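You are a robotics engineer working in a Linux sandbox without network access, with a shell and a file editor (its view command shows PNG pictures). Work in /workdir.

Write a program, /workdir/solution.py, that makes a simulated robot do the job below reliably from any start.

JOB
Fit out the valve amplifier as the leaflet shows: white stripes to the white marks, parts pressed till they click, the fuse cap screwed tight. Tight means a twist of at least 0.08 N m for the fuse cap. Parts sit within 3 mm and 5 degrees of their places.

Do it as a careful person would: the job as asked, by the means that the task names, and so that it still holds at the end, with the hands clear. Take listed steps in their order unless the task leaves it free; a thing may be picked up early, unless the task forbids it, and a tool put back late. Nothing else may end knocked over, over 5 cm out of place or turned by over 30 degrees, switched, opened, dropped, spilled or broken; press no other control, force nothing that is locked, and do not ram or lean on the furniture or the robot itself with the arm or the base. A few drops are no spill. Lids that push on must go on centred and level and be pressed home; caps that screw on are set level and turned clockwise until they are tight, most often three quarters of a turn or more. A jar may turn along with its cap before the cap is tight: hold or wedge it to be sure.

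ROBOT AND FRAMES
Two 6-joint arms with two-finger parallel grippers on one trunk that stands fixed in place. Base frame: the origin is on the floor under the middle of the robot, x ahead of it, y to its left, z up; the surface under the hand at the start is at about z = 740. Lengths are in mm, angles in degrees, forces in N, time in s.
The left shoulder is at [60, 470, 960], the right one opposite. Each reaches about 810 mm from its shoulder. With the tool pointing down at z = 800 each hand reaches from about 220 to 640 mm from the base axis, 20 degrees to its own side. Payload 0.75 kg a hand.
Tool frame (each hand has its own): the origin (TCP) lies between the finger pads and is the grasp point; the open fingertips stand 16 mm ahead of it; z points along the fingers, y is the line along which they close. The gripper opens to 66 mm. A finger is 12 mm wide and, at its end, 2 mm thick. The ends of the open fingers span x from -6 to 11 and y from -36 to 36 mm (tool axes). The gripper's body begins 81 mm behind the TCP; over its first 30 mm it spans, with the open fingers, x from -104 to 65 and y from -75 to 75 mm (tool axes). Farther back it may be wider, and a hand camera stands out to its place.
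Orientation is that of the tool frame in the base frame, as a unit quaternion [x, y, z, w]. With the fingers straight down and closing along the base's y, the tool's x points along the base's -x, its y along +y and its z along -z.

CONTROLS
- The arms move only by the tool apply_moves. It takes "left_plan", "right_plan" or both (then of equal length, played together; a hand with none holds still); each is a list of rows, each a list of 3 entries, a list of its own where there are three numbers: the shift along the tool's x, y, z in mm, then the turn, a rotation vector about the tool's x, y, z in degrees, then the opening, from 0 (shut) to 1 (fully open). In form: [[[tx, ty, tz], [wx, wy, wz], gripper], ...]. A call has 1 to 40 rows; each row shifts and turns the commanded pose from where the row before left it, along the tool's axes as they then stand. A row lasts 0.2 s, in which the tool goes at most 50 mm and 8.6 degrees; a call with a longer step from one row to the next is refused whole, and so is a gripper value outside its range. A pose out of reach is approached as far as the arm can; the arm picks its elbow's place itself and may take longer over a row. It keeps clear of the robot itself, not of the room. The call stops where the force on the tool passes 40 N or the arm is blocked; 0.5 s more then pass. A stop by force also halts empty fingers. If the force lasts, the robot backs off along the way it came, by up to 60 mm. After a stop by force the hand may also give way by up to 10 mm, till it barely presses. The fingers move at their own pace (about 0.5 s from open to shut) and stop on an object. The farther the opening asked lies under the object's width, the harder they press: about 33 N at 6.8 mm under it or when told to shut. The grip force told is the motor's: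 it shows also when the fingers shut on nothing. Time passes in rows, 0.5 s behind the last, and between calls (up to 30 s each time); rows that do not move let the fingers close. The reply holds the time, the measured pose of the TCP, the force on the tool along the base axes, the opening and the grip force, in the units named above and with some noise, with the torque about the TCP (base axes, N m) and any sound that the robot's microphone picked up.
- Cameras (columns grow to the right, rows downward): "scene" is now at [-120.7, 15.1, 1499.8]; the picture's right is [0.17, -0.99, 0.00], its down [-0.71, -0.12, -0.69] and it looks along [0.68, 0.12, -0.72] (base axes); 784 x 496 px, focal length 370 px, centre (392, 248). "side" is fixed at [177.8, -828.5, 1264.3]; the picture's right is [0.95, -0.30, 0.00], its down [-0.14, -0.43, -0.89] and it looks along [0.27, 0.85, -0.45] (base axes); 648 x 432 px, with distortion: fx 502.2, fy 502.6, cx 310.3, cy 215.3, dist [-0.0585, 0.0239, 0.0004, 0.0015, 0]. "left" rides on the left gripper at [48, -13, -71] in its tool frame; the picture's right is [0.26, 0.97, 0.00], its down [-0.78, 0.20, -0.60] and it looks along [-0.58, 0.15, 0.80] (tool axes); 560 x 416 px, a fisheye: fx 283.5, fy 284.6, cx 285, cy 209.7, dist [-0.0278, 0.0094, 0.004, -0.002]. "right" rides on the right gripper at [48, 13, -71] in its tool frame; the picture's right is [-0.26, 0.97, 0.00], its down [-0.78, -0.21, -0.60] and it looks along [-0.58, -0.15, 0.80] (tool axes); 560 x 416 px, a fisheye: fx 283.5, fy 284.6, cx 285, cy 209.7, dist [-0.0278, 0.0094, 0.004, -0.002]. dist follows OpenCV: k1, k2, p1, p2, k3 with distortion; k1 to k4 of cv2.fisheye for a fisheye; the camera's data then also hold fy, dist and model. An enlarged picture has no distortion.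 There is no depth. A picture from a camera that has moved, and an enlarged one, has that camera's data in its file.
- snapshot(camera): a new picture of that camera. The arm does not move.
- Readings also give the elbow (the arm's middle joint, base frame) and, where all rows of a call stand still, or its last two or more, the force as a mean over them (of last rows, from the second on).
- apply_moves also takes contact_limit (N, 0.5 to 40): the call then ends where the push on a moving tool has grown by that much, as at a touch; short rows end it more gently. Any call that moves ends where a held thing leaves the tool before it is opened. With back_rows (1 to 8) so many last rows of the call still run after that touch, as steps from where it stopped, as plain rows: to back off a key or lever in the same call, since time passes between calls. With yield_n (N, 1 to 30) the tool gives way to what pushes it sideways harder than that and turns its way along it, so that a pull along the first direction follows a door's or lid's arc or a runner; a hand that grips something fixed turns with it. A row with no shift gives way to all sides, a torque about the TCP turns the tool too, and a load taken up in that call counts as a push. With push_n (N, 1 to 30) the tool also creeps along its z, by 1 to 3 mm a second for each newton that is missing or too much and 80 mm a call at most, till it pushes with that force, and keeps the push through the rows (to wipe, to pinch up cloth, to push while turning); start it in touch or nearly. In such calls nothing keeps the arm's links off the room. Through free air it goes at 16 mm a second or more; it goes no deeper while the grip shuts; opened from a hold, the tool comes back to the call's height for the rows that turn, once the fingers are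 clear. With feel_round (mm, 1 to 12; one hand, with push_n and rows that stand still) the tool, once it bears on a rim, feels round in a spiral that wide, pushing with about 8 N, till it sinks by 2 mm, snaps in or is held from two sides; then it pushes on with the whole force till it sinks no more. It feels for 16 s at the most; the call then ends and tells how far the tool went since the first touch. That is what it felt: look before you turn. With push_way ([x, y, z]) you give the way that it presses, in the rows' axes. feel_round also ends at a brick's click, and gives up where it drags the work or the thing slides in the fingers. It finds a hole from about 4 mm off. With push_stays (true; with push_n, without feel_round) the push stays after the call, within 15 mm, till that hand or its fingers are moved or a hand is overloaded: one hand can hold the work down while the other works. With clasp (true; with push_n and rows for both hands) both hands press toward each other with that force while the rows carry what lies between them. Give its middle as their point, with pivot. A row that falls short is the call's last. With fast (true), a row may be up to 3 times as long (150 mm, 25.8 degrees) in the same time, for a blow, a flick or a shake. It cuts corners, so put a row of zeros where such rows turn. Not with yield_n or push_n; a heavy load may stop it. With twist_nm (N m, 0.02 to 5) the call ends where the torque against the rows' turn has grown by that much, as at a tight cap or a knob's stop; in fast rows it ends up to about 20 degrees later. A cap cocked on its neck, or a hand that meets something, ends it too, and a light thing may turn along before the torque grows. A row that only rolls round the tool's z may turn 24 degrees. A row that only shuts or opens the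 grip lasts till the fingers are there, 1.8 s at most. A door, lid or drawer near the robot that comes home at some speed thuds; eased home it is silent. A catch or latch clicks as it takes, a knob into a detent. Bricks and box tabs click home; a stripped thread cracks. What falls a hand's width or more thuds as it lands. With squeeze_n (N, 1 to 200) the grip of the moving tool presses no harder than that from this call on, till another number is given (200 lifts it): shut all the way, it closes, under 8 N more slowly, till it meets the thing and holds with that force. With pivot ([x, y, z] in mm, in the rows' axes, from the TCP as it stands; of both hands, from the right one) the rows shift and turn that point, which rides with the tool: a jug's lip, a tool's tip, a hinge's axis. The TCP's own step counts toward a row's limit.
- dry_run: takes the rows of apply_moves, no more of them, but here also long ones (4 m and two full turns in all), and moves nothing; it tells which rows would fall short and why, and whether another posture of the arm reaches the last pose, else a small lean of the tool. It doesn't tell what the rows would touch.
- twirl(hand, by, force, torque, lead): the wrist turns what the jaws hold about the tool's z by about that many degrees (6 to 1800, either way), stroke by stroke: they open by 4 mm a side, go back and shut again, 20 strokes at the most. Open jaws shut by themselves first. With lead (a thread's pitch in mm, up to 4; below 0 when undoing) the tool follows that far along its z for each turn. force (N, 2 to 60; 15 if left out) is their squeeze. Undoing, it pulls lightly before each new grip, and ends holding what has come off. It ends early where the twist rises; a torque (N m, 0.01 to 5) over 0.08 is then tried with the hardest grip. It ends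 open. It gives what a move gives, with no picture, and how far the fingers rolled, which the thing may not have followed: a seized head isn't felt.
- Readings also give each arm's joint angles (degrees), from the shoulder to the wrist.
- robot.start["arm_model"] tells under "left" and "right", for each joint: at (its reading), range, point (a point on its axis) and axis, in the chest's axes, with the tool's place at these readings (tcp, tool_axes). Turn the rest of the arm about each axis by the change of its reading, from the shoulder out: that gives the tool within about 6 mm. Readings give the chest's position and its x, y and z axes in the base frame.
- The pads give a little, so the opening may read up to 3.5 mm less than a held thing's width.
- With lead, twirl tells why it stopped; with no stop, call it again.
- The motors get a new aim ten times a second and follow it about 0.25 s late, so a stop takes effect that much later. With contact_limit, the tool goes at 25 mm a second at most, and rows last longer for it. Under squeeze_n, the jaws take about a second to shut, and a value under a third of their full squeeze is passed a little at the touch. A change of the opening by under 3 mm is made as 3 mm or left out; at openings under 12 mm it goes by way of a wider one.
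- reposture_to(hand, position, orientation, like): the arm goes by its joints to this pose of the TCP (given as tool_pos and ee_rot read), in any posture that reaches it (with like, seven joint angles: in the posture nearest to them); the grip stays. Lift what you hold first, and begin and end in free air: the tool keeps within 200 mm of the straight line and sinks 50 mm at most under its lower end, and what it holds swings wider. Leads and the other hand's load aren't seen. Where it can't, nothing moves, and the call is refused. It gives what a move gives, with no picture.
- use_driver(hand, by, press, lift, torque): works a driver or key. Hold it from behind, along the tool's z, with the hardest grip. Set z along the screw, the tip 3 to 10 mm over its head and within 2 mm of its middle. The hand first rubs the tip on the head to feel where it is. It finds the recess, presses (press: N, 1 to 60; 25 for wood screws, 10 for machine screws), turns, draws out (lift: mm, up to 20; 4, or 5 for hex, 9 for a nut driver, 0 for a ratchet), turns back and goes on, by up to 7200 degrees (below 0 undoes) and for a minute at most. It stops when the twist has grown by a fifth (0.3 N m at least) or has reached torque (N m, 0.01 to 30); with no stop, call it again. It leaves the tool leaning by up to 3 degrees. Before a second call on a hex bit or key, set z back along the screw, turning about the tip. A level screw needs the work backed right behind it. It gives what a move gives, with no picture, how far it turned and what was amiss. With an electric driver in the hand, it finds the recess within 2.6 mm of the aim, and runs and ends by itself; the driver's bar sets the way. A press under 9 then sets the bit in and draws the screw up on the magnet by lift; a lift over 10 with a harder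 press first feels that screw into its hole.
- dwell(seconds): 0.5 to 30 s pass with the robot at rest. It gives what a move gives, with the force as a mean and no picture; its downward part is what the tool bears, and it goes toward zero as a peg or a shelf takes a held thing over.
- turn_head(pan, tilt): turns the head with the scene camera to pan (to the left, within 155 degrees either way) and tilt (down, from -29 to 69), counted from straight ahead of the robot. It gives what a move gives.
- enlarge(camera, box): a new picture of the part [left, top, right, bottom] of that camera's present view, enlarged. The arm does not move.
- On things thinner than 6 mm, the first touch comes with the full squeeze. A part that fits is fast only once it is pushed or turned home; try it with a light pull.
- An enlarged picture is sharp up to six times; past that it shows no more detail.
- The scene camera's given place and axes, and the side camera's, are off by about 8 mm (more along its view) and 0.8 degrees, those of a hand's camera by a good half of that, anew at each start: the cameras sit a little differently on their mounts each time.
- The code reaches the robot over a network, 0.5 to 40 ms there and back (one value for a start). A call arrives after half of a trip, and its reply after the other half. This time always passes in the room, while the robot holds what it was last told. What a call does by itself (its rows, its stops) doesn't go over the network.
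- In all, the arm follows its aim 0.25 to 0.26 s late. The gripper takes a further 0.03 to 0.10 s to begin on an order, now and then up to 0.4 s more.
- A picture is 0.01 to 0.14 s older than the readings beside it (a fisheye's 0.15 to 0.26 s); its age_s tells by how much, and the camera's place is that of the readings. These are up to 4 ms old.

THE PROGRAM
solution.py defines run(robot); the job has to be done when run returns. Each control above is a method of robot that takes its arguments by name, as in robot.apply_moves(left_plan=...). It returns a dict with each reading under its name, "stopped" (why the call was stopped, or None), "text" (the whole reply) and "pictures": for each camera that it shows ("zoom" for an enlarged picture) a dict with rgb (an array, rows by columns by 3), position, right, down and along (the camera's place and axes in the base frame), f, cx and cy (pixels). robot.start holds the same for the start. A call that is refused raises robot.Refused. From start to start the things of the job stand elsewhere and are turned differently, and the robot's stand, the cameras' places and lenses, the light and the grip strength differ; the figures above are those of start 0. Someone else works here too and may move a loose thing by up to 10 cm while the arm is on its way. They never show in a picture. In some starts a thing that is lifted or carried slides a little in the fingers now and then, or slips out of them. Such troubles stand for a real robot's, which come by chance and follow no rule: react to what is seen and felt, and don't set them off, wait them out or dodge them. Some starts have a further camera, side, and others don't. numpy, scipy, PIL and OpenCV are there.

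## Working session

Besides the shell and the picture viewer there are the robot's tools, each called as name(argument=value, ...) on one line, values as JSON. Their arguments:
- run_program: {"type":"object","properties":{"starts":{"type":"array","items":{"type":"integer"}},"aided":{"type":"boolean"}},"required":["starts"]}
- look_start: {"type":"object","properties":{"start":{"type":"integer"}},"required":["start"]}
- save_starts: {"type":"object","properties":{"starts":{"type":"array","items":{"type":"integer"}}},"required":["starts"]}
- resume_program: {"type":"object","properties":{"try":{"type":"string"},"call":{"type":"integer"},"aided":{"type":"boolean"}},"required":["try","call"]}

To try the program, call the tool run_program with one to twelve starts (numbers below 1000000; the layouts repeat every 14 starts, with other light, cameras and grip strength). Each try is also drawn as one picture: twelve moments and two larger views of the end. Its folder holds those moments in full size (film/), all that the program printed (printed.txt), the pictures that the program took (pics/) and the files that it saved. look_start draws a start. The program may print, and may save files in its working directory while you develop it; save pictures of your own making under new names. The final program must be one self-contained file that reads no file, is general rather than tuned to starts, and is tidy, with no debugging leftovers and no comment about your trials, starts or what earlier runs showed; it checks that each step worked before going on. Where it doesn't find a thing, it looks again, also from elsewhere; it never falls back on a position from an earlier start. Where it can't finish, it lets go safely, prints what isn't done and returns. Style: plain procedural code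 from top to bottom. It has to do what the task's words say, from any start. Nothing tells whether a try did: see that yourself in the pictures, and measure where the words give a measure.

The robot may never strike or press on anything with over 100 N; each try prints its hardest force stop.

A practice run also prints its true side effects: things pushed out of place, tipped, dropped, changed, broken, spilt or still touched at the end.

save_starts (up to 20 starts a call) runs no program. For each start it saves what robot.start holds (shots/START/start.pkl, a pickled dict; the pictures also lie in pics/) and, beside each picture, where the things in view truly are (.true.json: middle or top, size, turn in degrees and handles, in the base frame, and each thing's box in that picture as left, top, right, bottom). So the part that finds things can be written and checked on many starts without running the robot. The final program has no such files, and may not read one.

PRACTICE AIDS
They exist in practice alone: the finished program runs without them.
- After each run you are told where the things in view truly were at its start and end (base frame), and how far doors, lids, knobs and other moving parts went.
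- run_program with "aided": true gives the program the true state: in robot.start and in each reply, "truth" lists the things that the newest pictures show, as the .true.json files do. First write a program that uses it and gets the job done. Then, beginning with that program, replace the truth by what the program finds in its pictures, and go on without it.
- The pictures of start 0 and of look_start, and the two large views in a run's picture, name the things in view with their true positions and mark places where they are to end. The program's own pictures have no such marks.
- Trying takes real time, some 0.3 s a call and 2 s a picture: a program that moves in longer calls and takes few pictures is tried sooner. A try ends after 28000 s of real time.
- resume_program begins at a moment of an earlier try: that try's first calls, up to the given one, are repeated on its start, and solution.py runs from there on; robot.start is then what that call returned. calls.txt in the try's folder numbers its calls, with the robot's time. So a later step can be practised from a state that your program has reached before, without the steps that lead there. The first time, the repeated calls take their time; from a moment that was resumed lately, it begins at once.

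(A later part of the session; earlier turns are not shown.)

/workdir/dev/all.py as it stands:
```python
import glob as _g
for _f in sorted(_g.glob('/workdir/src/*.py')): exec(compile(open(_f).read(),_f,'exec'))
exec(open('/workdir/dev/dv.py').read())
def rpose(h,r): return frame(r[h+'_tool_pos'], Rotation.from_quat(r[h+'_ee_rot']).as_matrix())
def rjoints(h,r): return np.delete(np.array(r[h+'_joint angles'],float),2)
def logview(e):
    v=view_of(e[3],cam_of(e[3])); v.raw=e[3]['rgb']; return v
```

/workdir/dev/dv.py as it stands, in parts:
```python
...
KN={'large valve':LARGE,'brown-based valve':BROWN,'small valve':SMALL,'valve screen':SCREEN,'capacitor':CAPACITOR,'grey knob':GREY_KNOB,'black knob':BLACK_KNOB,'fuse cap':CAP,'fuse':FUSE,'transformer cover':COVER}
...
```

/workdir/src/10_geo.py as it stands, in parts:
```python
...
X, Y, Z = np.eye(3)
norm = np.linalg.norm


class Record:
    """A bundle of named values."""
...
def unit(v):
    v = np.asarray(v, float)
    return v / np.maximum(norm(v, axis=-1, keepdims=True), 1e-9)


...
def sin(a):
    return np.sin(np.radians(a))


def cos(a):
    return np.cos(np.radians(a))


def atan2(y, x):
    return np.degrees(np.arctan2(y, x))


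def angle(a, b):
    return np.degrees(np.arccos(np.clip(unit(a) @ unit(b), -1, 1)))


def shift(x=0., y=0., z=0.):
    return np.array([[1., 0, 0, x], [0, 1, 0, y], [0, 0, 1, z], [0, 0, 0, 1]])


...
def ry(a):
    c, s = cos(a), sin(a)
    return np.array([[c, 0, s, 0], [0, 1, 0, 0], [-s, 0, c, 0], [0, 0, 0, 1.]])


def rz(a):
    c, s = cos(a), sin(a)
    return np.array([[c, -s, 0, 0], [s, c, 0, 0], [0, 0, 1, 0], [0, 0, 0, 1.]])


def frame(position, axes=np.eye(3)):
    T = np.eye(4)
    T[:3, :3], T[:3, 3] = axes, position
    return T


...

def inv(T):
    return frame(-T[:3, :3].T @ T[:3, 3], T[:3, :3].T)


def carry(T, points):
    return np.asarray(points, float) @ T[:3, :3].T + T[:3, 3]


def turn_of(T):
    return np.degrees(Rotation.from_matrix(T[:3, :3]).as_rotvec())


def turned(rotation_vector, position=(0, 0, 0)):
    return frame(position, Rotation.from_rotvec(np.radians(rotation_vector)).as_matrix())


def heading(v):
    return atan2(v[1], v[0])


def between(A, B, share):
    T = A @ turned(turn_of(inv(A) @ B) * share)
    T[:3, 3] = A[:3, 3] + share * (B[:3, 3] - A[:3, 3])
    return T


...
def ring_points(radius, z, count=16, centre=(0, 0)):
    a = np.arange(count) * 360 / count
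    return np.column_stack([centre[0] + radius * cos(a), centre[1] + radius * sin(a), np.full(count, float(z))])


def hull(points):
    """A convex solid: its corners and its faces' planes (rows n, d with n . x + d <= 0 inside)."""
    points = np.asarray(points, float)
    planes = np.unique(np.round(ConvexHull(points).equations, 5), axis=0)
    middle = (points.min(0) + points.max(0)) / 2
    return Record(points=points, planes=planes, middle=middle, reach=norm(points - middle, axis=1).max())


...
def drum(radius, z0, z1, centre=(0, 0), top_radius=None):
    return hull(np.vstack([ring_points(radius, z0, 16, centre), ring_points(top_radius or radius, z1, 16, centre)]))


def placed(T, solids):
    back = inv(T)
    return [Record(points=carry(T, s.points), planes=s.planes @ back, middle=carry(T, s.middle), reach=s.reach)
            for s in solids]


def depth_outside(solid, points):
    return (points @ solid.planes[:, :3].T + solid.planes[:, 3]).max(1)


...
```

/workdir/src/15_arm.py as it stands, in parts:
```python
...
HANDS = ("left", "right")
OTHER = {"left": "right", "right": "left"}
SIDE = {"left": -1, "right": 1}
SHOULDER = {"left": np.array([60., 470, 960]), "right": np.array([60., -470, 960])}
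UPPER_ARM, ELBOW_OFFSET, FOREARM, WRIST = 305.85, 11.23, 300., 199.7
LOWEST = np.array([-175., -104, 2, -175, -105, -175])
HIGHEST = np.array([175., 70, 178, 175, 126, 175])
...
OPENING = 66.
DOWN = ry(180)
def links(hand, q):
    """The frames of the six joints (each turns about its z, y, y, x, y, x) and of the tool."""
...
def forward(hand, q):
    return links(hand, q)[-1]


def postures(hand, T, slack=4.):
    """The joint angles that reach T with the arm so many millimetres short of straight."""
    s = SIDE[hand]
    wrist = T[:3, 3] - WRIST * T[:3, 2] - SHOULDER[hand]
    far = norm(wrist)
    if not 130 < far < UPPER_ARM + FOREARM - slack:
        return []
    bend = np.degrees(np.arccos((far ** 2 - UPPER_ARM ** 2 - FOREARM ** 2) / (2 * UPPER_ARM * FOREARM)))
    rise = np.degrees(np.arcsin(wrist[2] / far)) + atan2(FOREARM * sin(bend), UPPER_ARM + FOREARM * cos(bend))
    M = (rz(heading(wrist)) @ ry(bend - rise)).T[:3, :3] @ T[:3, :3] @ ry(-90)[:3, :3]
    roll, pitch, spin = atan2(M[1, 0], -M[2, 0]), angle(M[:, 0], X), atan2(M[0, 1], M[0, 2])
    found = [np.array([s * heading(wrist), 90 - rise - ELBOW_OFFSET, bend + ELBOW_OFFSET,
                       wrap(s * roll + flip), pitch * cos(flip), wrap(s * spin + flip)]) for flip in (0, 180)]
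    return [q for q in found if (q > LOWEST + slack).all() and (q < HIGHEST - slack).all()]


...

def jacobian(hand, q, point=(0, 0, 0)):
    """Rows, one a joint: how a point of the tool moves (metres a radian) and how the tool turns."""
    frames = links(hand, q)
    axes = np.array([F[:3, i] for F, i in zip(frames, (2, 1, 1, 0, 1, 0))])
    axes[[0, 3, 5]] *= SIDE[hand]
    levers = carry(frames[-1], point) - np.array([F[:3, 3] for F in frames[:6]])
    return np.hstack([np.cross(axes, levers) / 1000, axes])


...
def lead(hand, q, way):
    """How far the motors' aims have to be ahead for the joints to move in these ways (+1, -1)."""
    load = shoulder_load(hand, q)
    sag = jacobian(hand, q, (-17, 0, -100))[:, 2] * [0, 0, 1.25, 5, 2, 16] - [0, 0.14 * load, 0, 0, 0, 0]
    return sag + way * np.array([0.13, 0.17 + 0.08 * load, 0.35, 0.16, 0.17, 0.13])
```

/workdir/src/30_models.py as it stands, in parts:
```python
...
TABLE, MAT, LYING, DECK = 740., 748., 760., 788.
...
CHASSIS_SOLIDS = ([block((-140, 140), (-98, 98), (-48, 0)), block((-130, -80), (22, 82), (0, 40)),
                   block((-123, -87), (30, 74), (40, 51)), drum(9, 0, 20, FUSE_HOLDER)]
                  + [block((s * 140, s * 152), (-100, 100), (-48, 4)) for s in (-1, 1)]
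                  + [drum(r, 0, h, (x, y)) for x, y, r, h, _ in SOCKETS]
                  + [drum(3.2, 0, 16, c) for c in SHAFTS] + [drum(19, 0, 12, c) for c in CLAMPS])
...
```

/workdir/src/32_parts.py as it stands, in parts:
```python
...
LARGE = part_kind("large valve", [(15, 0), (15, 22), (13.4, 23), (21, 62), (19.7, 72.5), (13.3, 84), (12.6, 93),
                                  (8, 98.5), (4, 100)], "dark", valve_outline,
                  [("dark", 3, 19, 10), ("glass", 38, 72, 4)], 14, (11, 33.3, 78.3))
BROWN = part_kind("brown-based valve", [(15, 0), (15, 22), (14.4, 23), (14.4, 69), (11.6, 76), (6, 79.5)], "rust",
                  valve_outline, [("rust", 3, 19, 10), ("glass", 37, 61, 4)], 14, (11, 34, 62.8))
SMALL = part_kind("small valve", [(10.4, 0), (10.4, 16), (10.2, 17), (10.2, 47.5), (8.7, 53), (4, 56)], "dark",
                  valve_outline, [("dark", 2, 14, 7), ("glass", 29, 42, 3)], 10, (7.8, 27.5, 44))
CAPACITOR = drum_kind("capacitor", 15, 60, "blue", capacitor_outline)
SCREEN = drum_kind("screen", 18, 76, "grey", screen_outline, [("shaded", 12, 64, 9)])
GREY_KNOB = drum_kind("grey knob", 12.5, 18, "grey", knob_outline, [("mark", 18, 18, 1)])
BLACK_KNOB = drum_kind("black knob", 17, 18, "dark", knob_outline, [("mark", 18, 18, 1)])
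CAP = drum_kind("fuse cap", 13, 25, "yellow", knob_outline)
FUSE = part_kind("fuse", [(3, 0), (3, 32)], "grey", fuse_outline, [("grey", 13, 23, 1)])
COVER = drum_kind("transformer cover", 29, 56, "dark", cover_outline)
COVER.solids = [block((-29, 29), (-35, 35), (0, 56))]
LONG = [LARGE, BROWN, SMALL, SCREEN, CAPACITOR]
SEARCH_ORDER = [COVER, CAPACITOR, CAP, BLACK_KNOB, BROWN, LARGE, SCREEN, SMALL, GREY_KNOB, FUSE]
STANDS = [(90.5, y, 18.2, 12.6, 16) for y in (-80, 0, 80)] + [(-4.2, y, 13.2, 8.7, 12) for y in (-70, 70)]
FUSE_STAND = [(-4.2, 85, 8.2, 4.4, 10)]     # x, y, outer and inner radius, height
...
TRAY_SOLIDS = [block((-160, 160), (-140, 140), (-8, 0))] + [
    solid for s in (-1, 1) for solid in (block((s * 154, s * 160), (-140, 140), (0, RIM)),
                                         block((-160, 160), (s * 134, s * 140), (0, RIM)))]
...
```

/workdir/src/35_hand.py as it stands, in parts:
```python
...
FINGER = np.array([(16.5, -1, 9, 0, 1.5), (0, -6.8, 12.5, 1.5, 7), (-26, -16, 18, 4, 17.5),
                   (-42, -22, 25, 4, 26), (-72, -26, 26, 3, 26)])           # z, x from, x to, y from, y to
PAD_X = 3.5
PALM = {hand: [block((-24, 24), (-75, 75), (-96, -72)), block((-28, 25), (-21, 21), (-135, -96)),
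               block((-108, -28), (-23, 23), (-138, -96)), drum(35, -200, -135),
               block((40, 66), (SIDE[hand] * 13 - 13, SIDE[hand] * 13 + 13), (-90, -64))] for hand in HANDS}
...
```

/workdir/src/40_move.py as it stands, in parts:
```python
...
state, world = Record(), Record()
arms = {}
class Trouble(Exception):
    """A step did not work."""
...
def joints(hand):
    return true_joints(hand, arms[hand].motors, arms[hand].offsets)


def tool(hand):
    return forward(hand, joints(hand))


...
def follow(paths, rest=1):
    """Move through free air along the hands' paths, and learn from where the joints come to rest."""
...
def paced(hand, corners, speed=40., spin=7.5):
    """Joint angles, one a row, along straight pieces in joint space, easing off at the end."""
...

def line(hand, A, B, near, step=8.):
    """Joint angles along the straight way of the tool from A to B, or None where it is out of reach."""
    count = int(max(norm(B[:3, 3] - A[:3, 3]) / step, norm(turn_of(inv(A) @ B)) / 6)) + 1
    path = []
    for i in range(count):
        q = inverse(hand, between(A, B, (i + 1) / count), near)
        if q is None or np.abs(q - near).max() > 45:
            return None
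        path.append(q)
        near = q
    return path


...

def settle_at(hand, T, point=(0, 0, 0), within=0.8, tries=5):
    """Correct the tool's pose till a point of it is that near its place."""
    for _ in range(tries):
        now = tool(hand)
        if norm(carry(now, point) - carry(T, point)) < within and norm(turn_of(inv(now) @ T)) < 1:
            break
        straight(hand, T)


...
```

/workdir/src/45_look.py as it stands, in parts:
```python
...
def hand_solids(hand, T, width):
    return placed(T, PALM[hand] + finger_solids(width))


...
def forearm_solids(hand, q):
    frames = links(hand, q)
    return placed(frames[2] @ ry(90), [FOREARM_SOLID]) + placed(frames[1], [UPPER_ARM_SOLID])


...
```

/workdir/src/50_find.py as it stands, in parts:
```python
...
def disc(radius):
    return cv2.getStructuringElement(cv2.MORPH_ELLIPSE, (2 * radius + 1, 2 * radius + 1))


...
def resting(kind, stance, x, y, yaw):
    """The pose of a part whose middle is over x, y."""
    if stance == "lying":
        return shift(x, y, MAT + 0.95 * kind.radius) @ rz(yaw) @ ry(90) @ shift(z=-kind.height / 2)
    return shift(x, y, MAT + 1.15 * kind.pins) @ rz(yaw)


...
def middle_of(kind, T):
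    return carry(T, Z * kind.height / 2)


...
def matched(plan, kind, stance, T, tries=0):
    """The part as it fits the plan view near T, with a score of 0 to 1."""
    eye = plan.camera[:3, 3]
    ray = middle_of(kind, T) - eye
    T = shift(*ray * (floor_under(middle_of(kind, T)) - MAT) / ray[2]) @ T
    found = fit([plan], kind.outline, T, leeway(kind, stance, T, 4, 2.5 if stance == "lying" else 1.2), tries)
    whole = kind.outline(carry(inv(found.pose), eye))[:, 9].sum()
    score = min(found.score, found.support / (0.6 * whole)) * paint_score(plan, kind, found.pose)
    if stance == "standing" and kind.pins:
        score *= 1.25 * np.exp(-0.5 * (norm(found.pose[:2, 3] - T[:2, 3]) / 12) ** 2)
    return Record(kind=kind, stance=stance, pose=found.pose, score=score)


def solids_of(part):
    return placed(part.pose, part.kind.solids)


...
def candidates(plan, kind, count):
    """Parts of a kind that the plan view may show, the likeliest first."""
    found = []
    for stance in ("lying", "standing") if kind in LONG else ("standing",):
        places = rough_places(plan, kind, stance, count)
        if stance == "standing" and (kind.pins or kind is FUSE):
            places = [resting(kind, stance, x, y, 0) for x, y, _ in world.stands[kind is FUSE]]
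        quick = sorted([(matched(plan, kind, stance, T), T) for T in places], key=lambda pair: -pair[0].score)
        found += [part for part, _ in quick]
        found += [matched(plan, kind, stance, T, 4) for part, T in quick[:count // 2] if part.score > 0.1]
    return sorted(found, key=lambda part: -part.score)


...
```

```bash
cd /workdir; python3 - <<'E'
s=open('/workdir/src/50_find.py').read()
s=s.replace('''        if stance == "standing" and (kind.pins or kind is FUSE):
            places = [resting(kind, stance, x, y, 0) for x, y, _ in world.stands[kind is FUSE]]
''','''        if stance == "standing" and kind.pins:
            places = [T for T in places if norm(world.stands[0][:, :2] - T[:2, 3], axis=1).min() < 25]
        if kind is FUSE:
            places = [resting(kind, stance, *world.stands[1][0, :2], 0)]
''')
s=s.replace('''    if stance == "standing" and kind.pins:
        score *= 1.25 * np.exp(-0.5 * (norm(found.pose[:2, 3] - T[:2, 3]) / 12) ** 2)
''','')
open('/workdir/src/50_find.py','w').write(s)

s=open('/workdir/src/15_arm.py').read()
i=s.index('def postures'); j=s.index('def jacobian')
s=s[:i]+'''def posture(hand, T, slack=4.):
    """The joint angles that reach T (or each of an array of poses); NaN where they would come
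    within the slack (millimetres, degrees) of the arm's limits."""
    wrist = T[..., :3, 3] - WRIST * T[..., :3, 2] - SHOULDER[hand]
    far, waist = norm(wrist, axis=-1), atan2(wrist[..., 1], wrist[..., 0])
    bend = acos((far ** 2 - UPPER_ARM ** 2 - FOREARM ** 2) / (2 * UPPER_ARM * FOREARM))
    rise = 90 - acos(wrist[..., 2] / far) + atan2(FOREARM * sin(bend), UPPER_ARM + FOREARM * cos(bend))
    ahead = np.stack([cos(waist) * cos(bend - rise), sin(waist) * cos(bend - rise), -sin(bend - rise)], -1)
    left = np.stack([-sin(waist), cos(waist), 0 * waist], -1)
    M = np.stack([ahead, left, np.cross(ahead, left)], -2) @ T[..., :3, :3]
    q = np.stack([SIDE[hand] * waist, 90 - rise - ELBOW_OFFSET, bend + ELBOW_OFFSET,
                  SIDE[hand] * atan2(M[..., 1, 2], -M[..., 2, 2]), acos(M[..., 0, 2]),
                  SIDE[hand] * atan2(M[..., 0, 1], -M[..., 0, 0])], -1)
    good = (far < UPPER_ARM + FOREARM - slack) & ((q > LOWEST + slack) & (q < HIGHEST - slack)).all(-1)
    return np.where(good[..., None], q, np.nan)


def strain(q):
    """How awkward a posture is: 0 when easy, infinite when out of reach."""
    beyond = (np.maximum(q - [90, 60, 150, 100, 108, 150], 0) / [30, 10, 10, 40, 10, 15]
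              + np.maximum([-90, -70, 46, -100, 30, -150] - q, 0) / [30, 10, 16, 40, 12, 15])
    return np.nan_to_num((beyond ** 2).sum(-1), nan=np.inf)


'''+s[j:]
s=s.replace("LOWEST = np.array([-175., -104, 2, -175, -105, -175])","LOWEST = np.array([-175., -104, 2, -175, 6, -175])")
s=s.replace("0.14 * load","0.16 * load").replace("0.17 + 0.08 * load","0.17 + 0.085 * load")
open('/workdir/src/15_arm.py','w').write(s)

s=open('/workdir/src/10_geo.py').read()
s=s.replace('''def angle(a, b):
    return np.degrees(np.arccos(np.clip(unit(a) @ unit(b), -1, 1)))
''','''def acos(value):
    return np.degrees(np.arccos(np.clip(value, -1, 1)))


def angle(a, b):
    return acos(unit(a) @ unit(b))
''')
s=s.replace('''def inv(T):
    return frame(-T[:3, :3].T @ T[:3, 3], T[:3, :3].T)


def carry(T, points):
    return np.asarray(points, float) @ T[:3, :3].T + T[:3, 3]
''','''def carry(T, points):
    """The points moved by T, or by each of an array of poses."""
    if T.ndim > 2:
        return points @ np.swapaxes(T[..., :3, :3], -1, -2) + T[..., None, :3, 3]
    return np.asarray(points, float) @ T[:3, :3].T + T[:3, 3]
''').replace("norm = np.linalg.norm\n","norm, inv = np.linalg.norm, np.linalg.inv\n")
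s=s.replace('''    return (points @ solid.planes[:, :3].T + solid.planes[:, 3]).max(1)
''','''    return (points @ solid.planes[:, :3].T + solid.planes[:, 3]).max(-1)


def gap(points, solids):
    """No more than the distance from the solids to the nearest of the points (of each set of them)."""
    return np.min([depth_outside(solid, points).min(-1) for solid in solids], 0)


def skin(solid, step):
    """Points all over a solid's surface, about a step apart."""
    low, high = solid.points.min(0), solid.points.max(0)
    grid = np.array(list(itertools.product(*[np.linspace(a, b, int((b - a) / step) + 2) for a, b in zip(low, high)])))
    depth = depth_outside(solid, grid)
    return np.vstack([solid.points, grid[(depth < 0.1) & (depth > -0.6 * step)]])
''')
open('/workdir/src/10_geo.py','w').write(s)

s=open('/workdir/src/40_move.py').read()
i=s.index('def line('); j=s.index('def settle_at')
s=s[:i]+'''def line(hand, A, B, step):
    """Joint angles along the straight way of the tool from A to B."""
    count = int(max(norm(B[:3, 3] - A[:3, 3]) / step, norm(turn_of(inv(A) @ B)) / 6)) + 1
    path = posture(hand, np.array([between(A, B, (i + 1) / count) for i in range(count)]), 0.5)
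    if np.isnan(path).any() or np.abs(np.diff(path, axis=0)).max(initial=0) > 60:
        raise Trouble("a place is out of reach")
    return path


def straight(hand, T, step=12., rest=1):
    """Move the tool straight to T, by so many millimetres a row."""
    follow({hand: line(hand, tool(hand), T, step)}, rest)


'''+s[j:]
open('/workdir/src/40_move.py','w').write(s)

s=open('/workdir/src/32_parts.py').read()
s=s.replace("LONG = [",'''for _kind in (LARGE, BROWN, SMALL, CAPACITOR, SCREEN, GREY_KNOB, BLACK_KNOB, CAP, FUSE, COVER):
    _kind.points = np.vstack([skin(solid, 12) for solid in _kind.solids])
LONG = [''',1)
open('/workdir/src/32_parts.py','w').write(s)
E
cat > src/55_room.py <<'E'


# ---------------------------------------------------------------------------------------------
# Keeping clear. What is on the table is a map of heights, also kept grown by several margins.
# ---------------------------------------------------------------------------------------------
MAP_CORNER, MAP_SIZE = np.array([100, -700]), np.array([850, 1450])
MARGINS = (0, 1, 2, 3, 5, 8, 12, 20)
PALM_POINTS = {hand: np.vstack([skin(hull(s.points + 5 * np.sign(s.points - s.middle)), 20) for s in PALM[hand]])
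               for hand in HANDS}
FINGER_POINTS = np.array([(x, y, z) for z in (16.5, 13, 9, 4, -2, -9, -17, -26, -36, -48, -60)
                          for sizes in [[np.interp(-z, -FINGER[:, 0], column) for column in FINGER.T]]
                          for x in np.linspace(*sizes[1:3], 3) for y in sizes[3:]])
HOME = {hand: posture(hand, shift(270, -SIDE[hand] * 500, 1030) @ rz(SIDE[hand] * 10) @ DOWN) for hand in HANDS}


def chassis_solids():
    return placed(world.chassis, CHASSIS_SOLIDS + [solid for part in world.fitted for solid in solids_of(part)])


def map_room(leave_out=None):
    """Draw the maps of heights anew, without one loose part."""
    top = np.full(MAP_SIZE, TABLE, np.float32)
    loose = [solid for part in world.loose if part is not leave_out for solid in solids_of(part)]
    for solid in chassis_solids() + world.tray_solids + world.backdrop + loose:
        low, high = (np.clip(corner[:2] - MAP_CORNER + extra, 0, MAP_SIZE).astype(int)
                     for corner, extra in ((solid.points.min(0), 0), (solid.points.max(0), 2)))
        x, y = (np.arange(low[i], high[i]) + MAP_CORNER[i] for i in (0, 1))
        a, b, c, d = solid.planes.T
        c = np.where(np.abs(c) < 1e-6, 1e-6, c)
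        levels = -(x[:, None, None] * a + y[:, None] * b + d) / c
        above, below = levels[..., c > 0].min(-1), levels[..., c < 0].max(-1)
        patch = top[low[0]:high[0], low[1]:high[1]]
        patch[:] = np.maximum(patch, np.where(above >= below, above, 0))
    world.heights = [top]
    for margin in range(1, MARGINS[-1] + 1):
        top = cv2.dilate(top, disc(1) if margin % 2 else np.ones((3, 3), np.uint8)) + np.float32(0.4)
        world.heights += [top] if margin in MARGINS else []


def clearance(points):
    """For each set of points, the widest margin that it keeps, or minus how deep it sinks in."""
    cells = np.clip(np.round(points[..., :2] - MAP_CORNER).astype(int), 0, MAP_SIZE - 1)
    cells, z = cells[..., 0] * MAP_SIZE[1] + cells[..., 1], points[..., 2]
    room = np.minimum((z - world.heights[0].ravel()[cells]).min(-1), 0)
    for margin, heights in zip(MARGINS[1:], world.heights[1:]):
        free = room >= 0
        room[free] = np.where((z[free] > heights.ravel()[cells[free]]).all(-1), margin, room[free])
    return room


def crowding(room):
    """The cost of so small a clearance."""
    return np.interp(room, [-12, -4, 0, 1, 2, 3, 5, 8], [60, 16, 5, 3, 1.8, 1, 0.3, 0])


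def hand_points(hand, width):
    finger = FINGER_POINTS + [0, width / 2, 0]
    return np.vstack([finger, finger * [1, -1, 1], PALM_POINTS[hand]])


def arm_points(hand, q, width, load=None):
    """Points of the hand, of what it holds and round the forearm."""
    frames = links(hand, q)
    points = [carry(frames[-1], hand_points(hand, width)), carry(frames[2] @ ry(90), FOREARM_POINTS)]
    return np.vstack(points + ([carry(frames[-1] @ load.pose, load.kind.points)] if load else []))


FOREARM_POINTS = np.vstack([ring_points(42, z, 8) for z in range(0, 340, 30)])


def arm_solids(hand, q, width, load=None):
    T = forward(hand, q)
    return hand_solids(hand, T, width) + forearm_solids(hand, q) + (placed(T, solids_of(load)) if load else [])


def way_is_free(hand, corners):
    """Whether the arm keeps clear of the table's things, the trunk and the other arm along the way."""
    arm, other = arms[hand], arms[OTHER[hand]]
    path = np.vstack([corners[0], paced(hand, corners, 20, 5)])
    points = np.array([arm_points(hand, q, arm.width, arm.load) for q in path])
    travelled = np.r_[0, np.cumsum(norm(np.diff(points[:, :len(FINGER_POINTS)], axis=0), axis=2).max(1))]
    away = np.array([travelled, travelled[-1] - travelled])
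    room = clearance(points)
    apart = gap(points[:, ::2], arm_solids(OTHER[hand], joints(OTHER[hand]), other.width, other.load))
    for kept, wanted in ((room, 20), (apart, 35)):
        if (kept < np.minimum((kept[[0, -1], None] + 0.1 * away - 4).min(0), wanted)).any():
            return False
    return not ((points[..., 0] < 130) & (np.abs(points[..., 1]) < 400)).any()


def raised(hand, q, height):
    """The posture with the tool so much higher, and nearer to the shoulder if need be."""
    T = shift(z=height) @ forward(hand, q)
    inward = unit((SHOULDER[hand] - T[:3, 3]) * [1, 1, 0])
    found = posture(hand, np.array([shift(*inward * d) @ T for d in range(0, 100, 10)]))
    return next((p for p in found if np.abs(p - q).max() < 70), q)


def travel(hand, goal, rest=1):
    """Take the arm to a posture by a free way."""
    start = joints(hand)
    ways = [[raised(hand, start, a), raised(hand, goal, b)] for a, b in
            ((0, 0), (50, 0), (0, 50), (60, 60), (120, 50), (50, 120), (130, 130), (200, 200))]
    ways += [[raised(hand, start, a), HOME[hand], raised(hand, goal, a)] for a in (0, 70, 150)]
    chance = np.random.default_rng(0)
    for height in np.tile([0, 70, 140], 25):
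        via = (start + goal) / 2 + chance.normal(size=6) * [25, 20, 20, 35, 20, 50]
        via = np.clip(via, LOWEST + [9, 9, 30, 9, 14, 9], HIGHEST - 9)
        ways.append([raised(hand, start, height), via, raised(hand, goal, height)])
    for way in ways:
        if way_is_free(hand, [start, *way, goal]):
            return follow({hand: paced(hand, [start, *way, goal])}, rest)
    raise Trouble("there is no free way for the arm")


def park(*hands):
    for hand in hands:
        if np.abs(joints(hand) - HOME[hand]).max() > 5:
            travel(hand, HOME[hand])
E
cat > src/60_plan.py <<'E'


# ---------------------------------------------------------------------------------------------
# Choosing grasps. A grasp is the tool's pose in a part's frame, with the pads on the part's axis
# at some height, tilted from "straight down the axis" about the line along which they close.
# ---------------------------------------------------------------------------------------------
# For each kind: the height of the grasp that fits it, and the heights at which it may be picked up.
GRIPS = {LARGE: (62, (36, 30, 43, 11, 50, 62)), BROWN: (57, (34, 28, 41, 11, 50, 60)),
         SMALL: (43, (23, 28, 9, 34, 41)), CAPACITOR: (47, (22, 15, 29, 37, 46)), SCREEN: (62, (38, 32, 44, 22, 54)),
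         GREY_KNOB: (12.5, ()), BLACK_KNOB: (12.5, ()), CAP: (15, ()), COVER: (40, ()), FUSE: (31, ())}
SPINS = {COVER: (0, 180), **{kind: range(0, 360, 30) for kind in (CAPACITOR, SCREEN, CAP, FUSE)}}


def width_at(kind, height):
    return 2 * np.interp(height, *np.array(kind.profile).T[::-1])


def grasps(heights, tilts, turns, depths=(8,)):
    """Rows of height, tilt, turn and depth (of the part's axis along the tool's z), and their poses."""
    poses = (np.array([shift(z=h) for h in heights])[:, None, None, None]
             @ np.array([rz(turn) for turn in turns])[:, None]
             @ np.array([ry(tilt) @ DOWN for tilt in tilts])[:, None, None]
             @ np.array([shift(-PAD_X, 0, -depth) for depth in depths]))
    return np.array(list(itertools.product(heights, tilts, turns, depths)), float), poses.reshape(-1, 4, 4)


def pose_costs(hand, poses, width, ways):
    """The cost of working at each of the tool's poses, which it comes to and leaves by the ways (shifts)."""
    q = posture(hand, poses)
    cost = strain(q)
    for way in ways:
        far = posture(hand, way(poses), 2)
        cost[~(np.abs(far - q).max(-1) < 60)] = np.inf
    able = np.isfinite(cost)
    if able.any():
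        cost[able] += crowding(clearance(carry(poses[able], hand_points(hand, width))))
    return cost


def lifted(height):
    return lambda poses: shift(z=height) @ poses


def backed(distance):
    return lambda poses: poses @ shift(z=-distance)


def seat_costs(hand, job, holds):
    """The cost of fitting a job's part with each of the grasps."""
    width = width_at(job.kind, GRIPS[job.kind][0]) + 7
    tilt = atan2(holds[:, 2, 0], -holds[:, 2, 2])
    cost = pose_costs(hand, world.chassis @ job.seat @ holds, width, [lifted(job.travel + 25)])
    return cost + (tilt / 18) ** 2 + np.maximum(tilt, 0) / 10 + np.where(np.abs(tilt) > 42, np.inf, 0)


def seat_grasps(hand, job):
    """The grasps with which a hand can fit a job's part, and their costs, cheapest first."""
    tilts = [0] if job.kind is CAP else range(-36, 37, 6)
    _, holds = grasps([GRIPS[job.kind][0]], tilts, (90, 270) if job.kind is COVER else range(0, 360, 15))
    cost = seat_costs(hand, job, holds)
    order = np.argsort(cost)[:(cost < 15).sum()]
    return holds[order], cost[order]


def spun(kind, holds):
    """For each grasp, all that are as good as it on a part that looks the same when turned."""
    return np.array([rz(spin) for spin in SPINS.get(kind, [0])]) @ holds[:, None]


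def pick_costs(hand, part, holds, width):
    poses = part.pose @ holds
    moves = np.nan_to_num(np.abs(posture(hand, poses) - joints(hand)).max(-1))
    return pose_costs(hand, poses, width, [backed(25), lifted(30)]) + moves / 250


def cheapest(options):
    return min((option for option in options if option.cost < 40), key=lambda option: option.cost, default=None)


def pick_option(hand, part, holds, extra, width, rooms=(12, 7), **more):
    """The best of the grasps (which cost so much extra) for picking a part up, and how far to open."""
    options = []
    for k, room in enumerate(rooms if len(holds) else ()):
        opening = min(width + room, OPENING)
        cost = pick_costs(hand, part, holds, opening) + extra + 0.7 * k
        options.append(Record(hand=hand, hold=holds[cost.argmin()], cost=cost.min(), opening=opening, width=width, **more))
    return options


def picks_to_fit(hand, job, part, seats):
    """Picks of a standing part after which the same hand can fit it."""
    holds, cost = seats
    holds = spun(part.kind, holds[:80])
    return pick_option(hand, part, holds.reshape(-1, 4, 4), np.repeat(cost[:80], holds.shape[1]),
                       width_at(part.kind, GRIPS[part.kind][0]), fits=True)


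def picks_from_above(hand, part, tilts):
    """Picks of a standing part that is to be set down elsewhere."""
    height = GRIPS[part.kind][0]
    rows, holds = grasps([height], tilts, (90, 270) if part.kind is COVER else range(0, 360, 15))
    extra = np.array([0.5 * list(tilts).index(tilt) for tilt in rows[:, 1]])
    return pick_option(hand, part, holds, extra, width_at(part.kind, height), fits=False)


def picks_across(hand, part):
    """Picks of a long part across its body, which leave its top free for the other hand."""
    up = heading(part.pose[2, :3])
    tilts = [s * tilt for tilt in (40, 50, 60, 70, 80, 90, 100, 110, 120, 130, 140) for s in (-1, 1)]
    turns = [up + side + flip for side in range(-40, 41, 8) for flip in (0, 180)]
    options = []
    for rank, height in enumerate(GRIPS[part.kind][1]):
        rows, holds = grasps([height], tilts, turns if part.stance == "lying" else range(0, 360, 20), (6, 10, 13))
        poses = part.pose @ holds
        tilt, slope = np.abs(rows[:, 1]), 90 - acos(np.abs(poses[:, 2, 1]))
        extra = (((tilt - 95) / 30) ** 2 + 4 * (tilt < 75) + (slope / 22) ** 2 + np.interp(rows[:, 3], (6, 10, 13), (0, 0.4, 2))
                 + (0, 0.3, 0.6, 2.5, 4, 5)[rank])
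        downward = poses[:, 2, 2] < -0.3
        options += pick_option(hand, part, holds[downward], extra[downward], width_at(part.kind, height), fits=False)
    return options


ORIENTATIONS = np.array([frame((0, 0, 0), R) for R in Rotation.random(1500, random_state=1).as_matrix()])


def hands_apart(giver, relative, way_in, opening):
    """The least gap between the hands while one comes to a pose in the other's frame and the other backs off."""
    width = arms[giver].width
    taker = hand_points(OTHER[giver], opening)
    coming = np.array([shift(*way_in * d) @ relative for d in (0, 20, 45)])
    staying = np.array([shift(z=d) @ relative for d in (0, 20, 45)])
    return min(gap(carry(coming, taker), hand_solids(giver, np.eye(4), width)).min(),
               gap(carry(staying, taker), hand_solids(giver, np.eye(4), width + 12)).min())


def meeting(giver, relative, way_in, target):
    """The best pose of the giver's tool for a handover after which the other arm goes to a posture."""
    taker, load = OTHER[giver], arms[giver].load
    middle = middle_of(load.kind, load.pose)
    places = np.array([shift(x, y, z) for x in (330, 420) for y in (-60, 40, 140) for z in (1010, 1090)])
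    poses = (places[:, None] @ ORIENTATIONS @ shift(*-middle)).reshape(-1, 4, 4)
    poses = poses[np.isfinite(strain(posture(giver, poses)))]
    cost = 0
    for hand, here, off, near in ((giver, poses, poses @ shift(z=-60), joints(giver)),
                                  (taker, poses @ relative, poses @ shift(*way_in * 55) @ relative, target)):
        q, far = posture(hand, here), posture(hand, off)
        cost = cost + strain(q) + strain(far) + np.nan_to_num((np.abs(q - near) + 3 * np.abs(q - far)).max(-1)) / 120
    for i in np.argsort(cost)[:min(25, (cost < 12).sum())]:
        a, b = posture(giver, poses[i]), posture(taker, poses[i] @ relative)
        points = [arm_points(giver, a, arms[giver].width, load), arm_points(taker, b, OPENING)]
        if (min(clearance(p[None] - 25 * Z)[0] for p in points) >= 20 and min(p[:, 0].min() for p in points) > 60
                and gap(points[0], forearm_solids(taker, b)) > 30 and gap(points[1], forearm_solids(giver, a)) > 30):
            return poses[i], cost[i]
    return None, np.inf


def plan_handover(giver, job):
    """The best way to pass the held part into a grasp with which the other hand can fit it."""
    taker, load = OTHER[giver], arms[giver].load
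    width = width_at(job.kind, GRIPS[job.kind][0])
    opening, way_in, options = min(width + 14, OPENING), load.pose[:3, 2], []
    for hold, seat_cost in zip(*seat_grasps(taker, job)):
        if options and (len(options) > 7 or seat_cost > cheapest(options).cost - 1):
            break
        variants = [(hands_apart(giver, load.pose @ variant, way_in, opening), variant)
                    for variant in spun(job.kind, hold[None])[0]]
        for room, variant in sorted(variants, key=lambda pair: -pair[0])[:3]:
            if room > 1.5:
                pose, cost = meeting(giver, load.pose @ variant, way_in, posture(taker, world.chassis @ job.seat @ hold))
                if pose is not None:
                    options.append(Record(pose=pose, hold=variant, opening=opening, width=width,
                                          cost=seat_cost + cost + crowding(room)))
    return cheapest(options)
E
cat > /tmp/t14.py <<'E'
exec(open('dev/all.py').read())
R=pickle.load(open('/tmp/near.pkl','rb'))
for h in HANDS: arms[h]=Record(offsets=np.zeros(7),motors=HOME[h],width=66,load=None)
NK={k.name:k for k in KN.values()}
def setup(s):
    W=pickle.load(open('/tmp/sv%d.pkl'%s,'rb')); world.chassis=W['chassis']; world.trays=W['trays']; world.fitted=[]; world.backdrop=[]
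    world.tray_solids=sum([placed(T,TRAY_SOLIDS+[drum(r,0,h,(x,y)) for x,y,r,_,h in st]) for T,st in zip(W['trays'],(STANDS,FUSE_STAND))],[])
    world.loose=[Record(kind=NK[n],stance=st,pose=shift(z=-d[2])@T) for s2,i,n,st,T,sc,e,d in R if s2==s]
if __name__=='__main__':
  for s in range(14,28):
    setup(s); t=time.time(); line=''
    world.chassis=shift(-200)@world.chassis
    for p in world.loose:
        if p.kind in LONG:
            map_room(p); h='left' if p.pose[1,3]>50 else 'right'
            o=cheapest(picks_across(h,p))
            if o is None: line+=' %s NONE'%p.kind.name[:3]; continue
            T=p.pose@o.hold; c=clearance(carry(T[None],hand_points(h,o.opening)))[0]
            line+=' %s %.1f'%(p.kind.name[:3],o.cost)+('[z%d t%d s%d c%.0f]'%(carry(o.hold,(PAD_X,0,8))[2],acos(-o.hold[2,2]),90-acos(abs(T[2,1])),c) if o.cost>3 else '')
    print(s,'%.0fs'%(time.time()-t),line)
E
export OMP_NUM_THREADS=1 OPENBLAS_NUM_THREADS=1; time python3 /tmp/t14.py 2>&1 | tail -15
```

```text
14 2s  lar 1.2 lar 7.0[z9 t110 s15 c3] bro 1.5 sma 0.7 sma 1.0 scr 0.3 scr 0.2 cap 0.8 cap 0.7
15 1s  lar 2.1 lar 0.8 bro NONE sma 22.2[z43 t59 s7 c-2] sma 1.0 scr 0.2 scr 0.2 cap 0.8 cap 1.7
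16 1s  lar 0.4 lar 3.4[z30 t90 s15 c5] bro 8.8[z10 t59 s7 c5] sma 4.9[z9 t90 s15 c3] sma 0.7 scr 0.8 scr 0.2 cap 6.2[z15 t80 s23 c3] cap 0.9
17 1s  lar 0.3 lar 1.3 bro 5.1[z33 t70 s1 c8] sma 8.9[z28 t80 s30 c1] sma 2.4 scr 0.5 scr 2.7 cap 2.1 cap 4.7[z29 t80 s23 c5]
18 1s  lar 0.3 lar 1.7 bro 0.6 sma 0.8 sma 5.2[z9 t89 s7 c1] scr 0.3 scr 5.9[z37 t59 s0 c12] cap 2.9
19 1s  lar 1.0 lar 3.2[z36 t80 s23 c5] bro 6.2[z34 t90 s23 c2] sma 6.5[z41 t89 s7 c3] sma 20.8[z29 t70 s31 c-2] scr 0.3 scr 0.3 cap 0.4 cap 1.3
20 1s  lar 1.2 lar 2.5 bro 9.4[z11 t80 s15 c-0] sma 1.0 sma 1.7 scr 0.3 scr 0.3 cap 4.9[z37 t80 s15 c5] cap 2.7
21 1s  lar 0.4 lar 2.2 bro 1.6 sma 2.6 sma 1.8 scr 0.3 scr 0.2 cap 1.9 cap 0.4
22 1s  lar 1.3 lar 3.3[z36 t90 s31 c5] bro 2.4 sma 1.0 sma 7.3[z9 t80 s15 c1] scr 0.3 scr 0.2 cap 21.2[z42 t130 s31 c-2] cap 0.3
23 1s  lar 0.8 lar 1.2 bro 0.6 sma 1.6 sma 0.8 scr 0.2 scr 0.4 cap 1.7 cap 4.0[z22 t90 s23 c5]
24 1s  lar 0.9 lar 2.6 bro 0.3 sma 1.3 sma 2.5 scr 0.2 scr 0.2 cap 1.5 cap 1.9
25 1s  lar 1.2 lar 5.4[z43 t80 s31 c5] bro 3.2[z11 t89 s0 c5] sma 5.8[z41 t89 s7 c3] sma 10.1[z19 t130 s15 c-0] scr 0.5 scr 6.7[z43 t99 s31 c3] cap 3.9[z37 t80 s7 c8] cap 1.3
26 1s  lar 0.3 lar 5.7[z35 t59 s0 c8] bro 2.5 sma 3.8[z8 t100 s0 c2] sma 2.7 scr 5.8[z44 t90 s23 c3] scr 1.3 cap 0.6 cap 4.6[z20 t130 s15 c3]
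27 1s  lar 0.3 lar 0.3 bro 0.6 sma 7.7[z24 t50 s0 c5] sma NONE scr 0.3 scr 0.2 cap 0.9 cap 0.6
real	0m18.718s
user	0m17.522s
sys	0m1.077s
```

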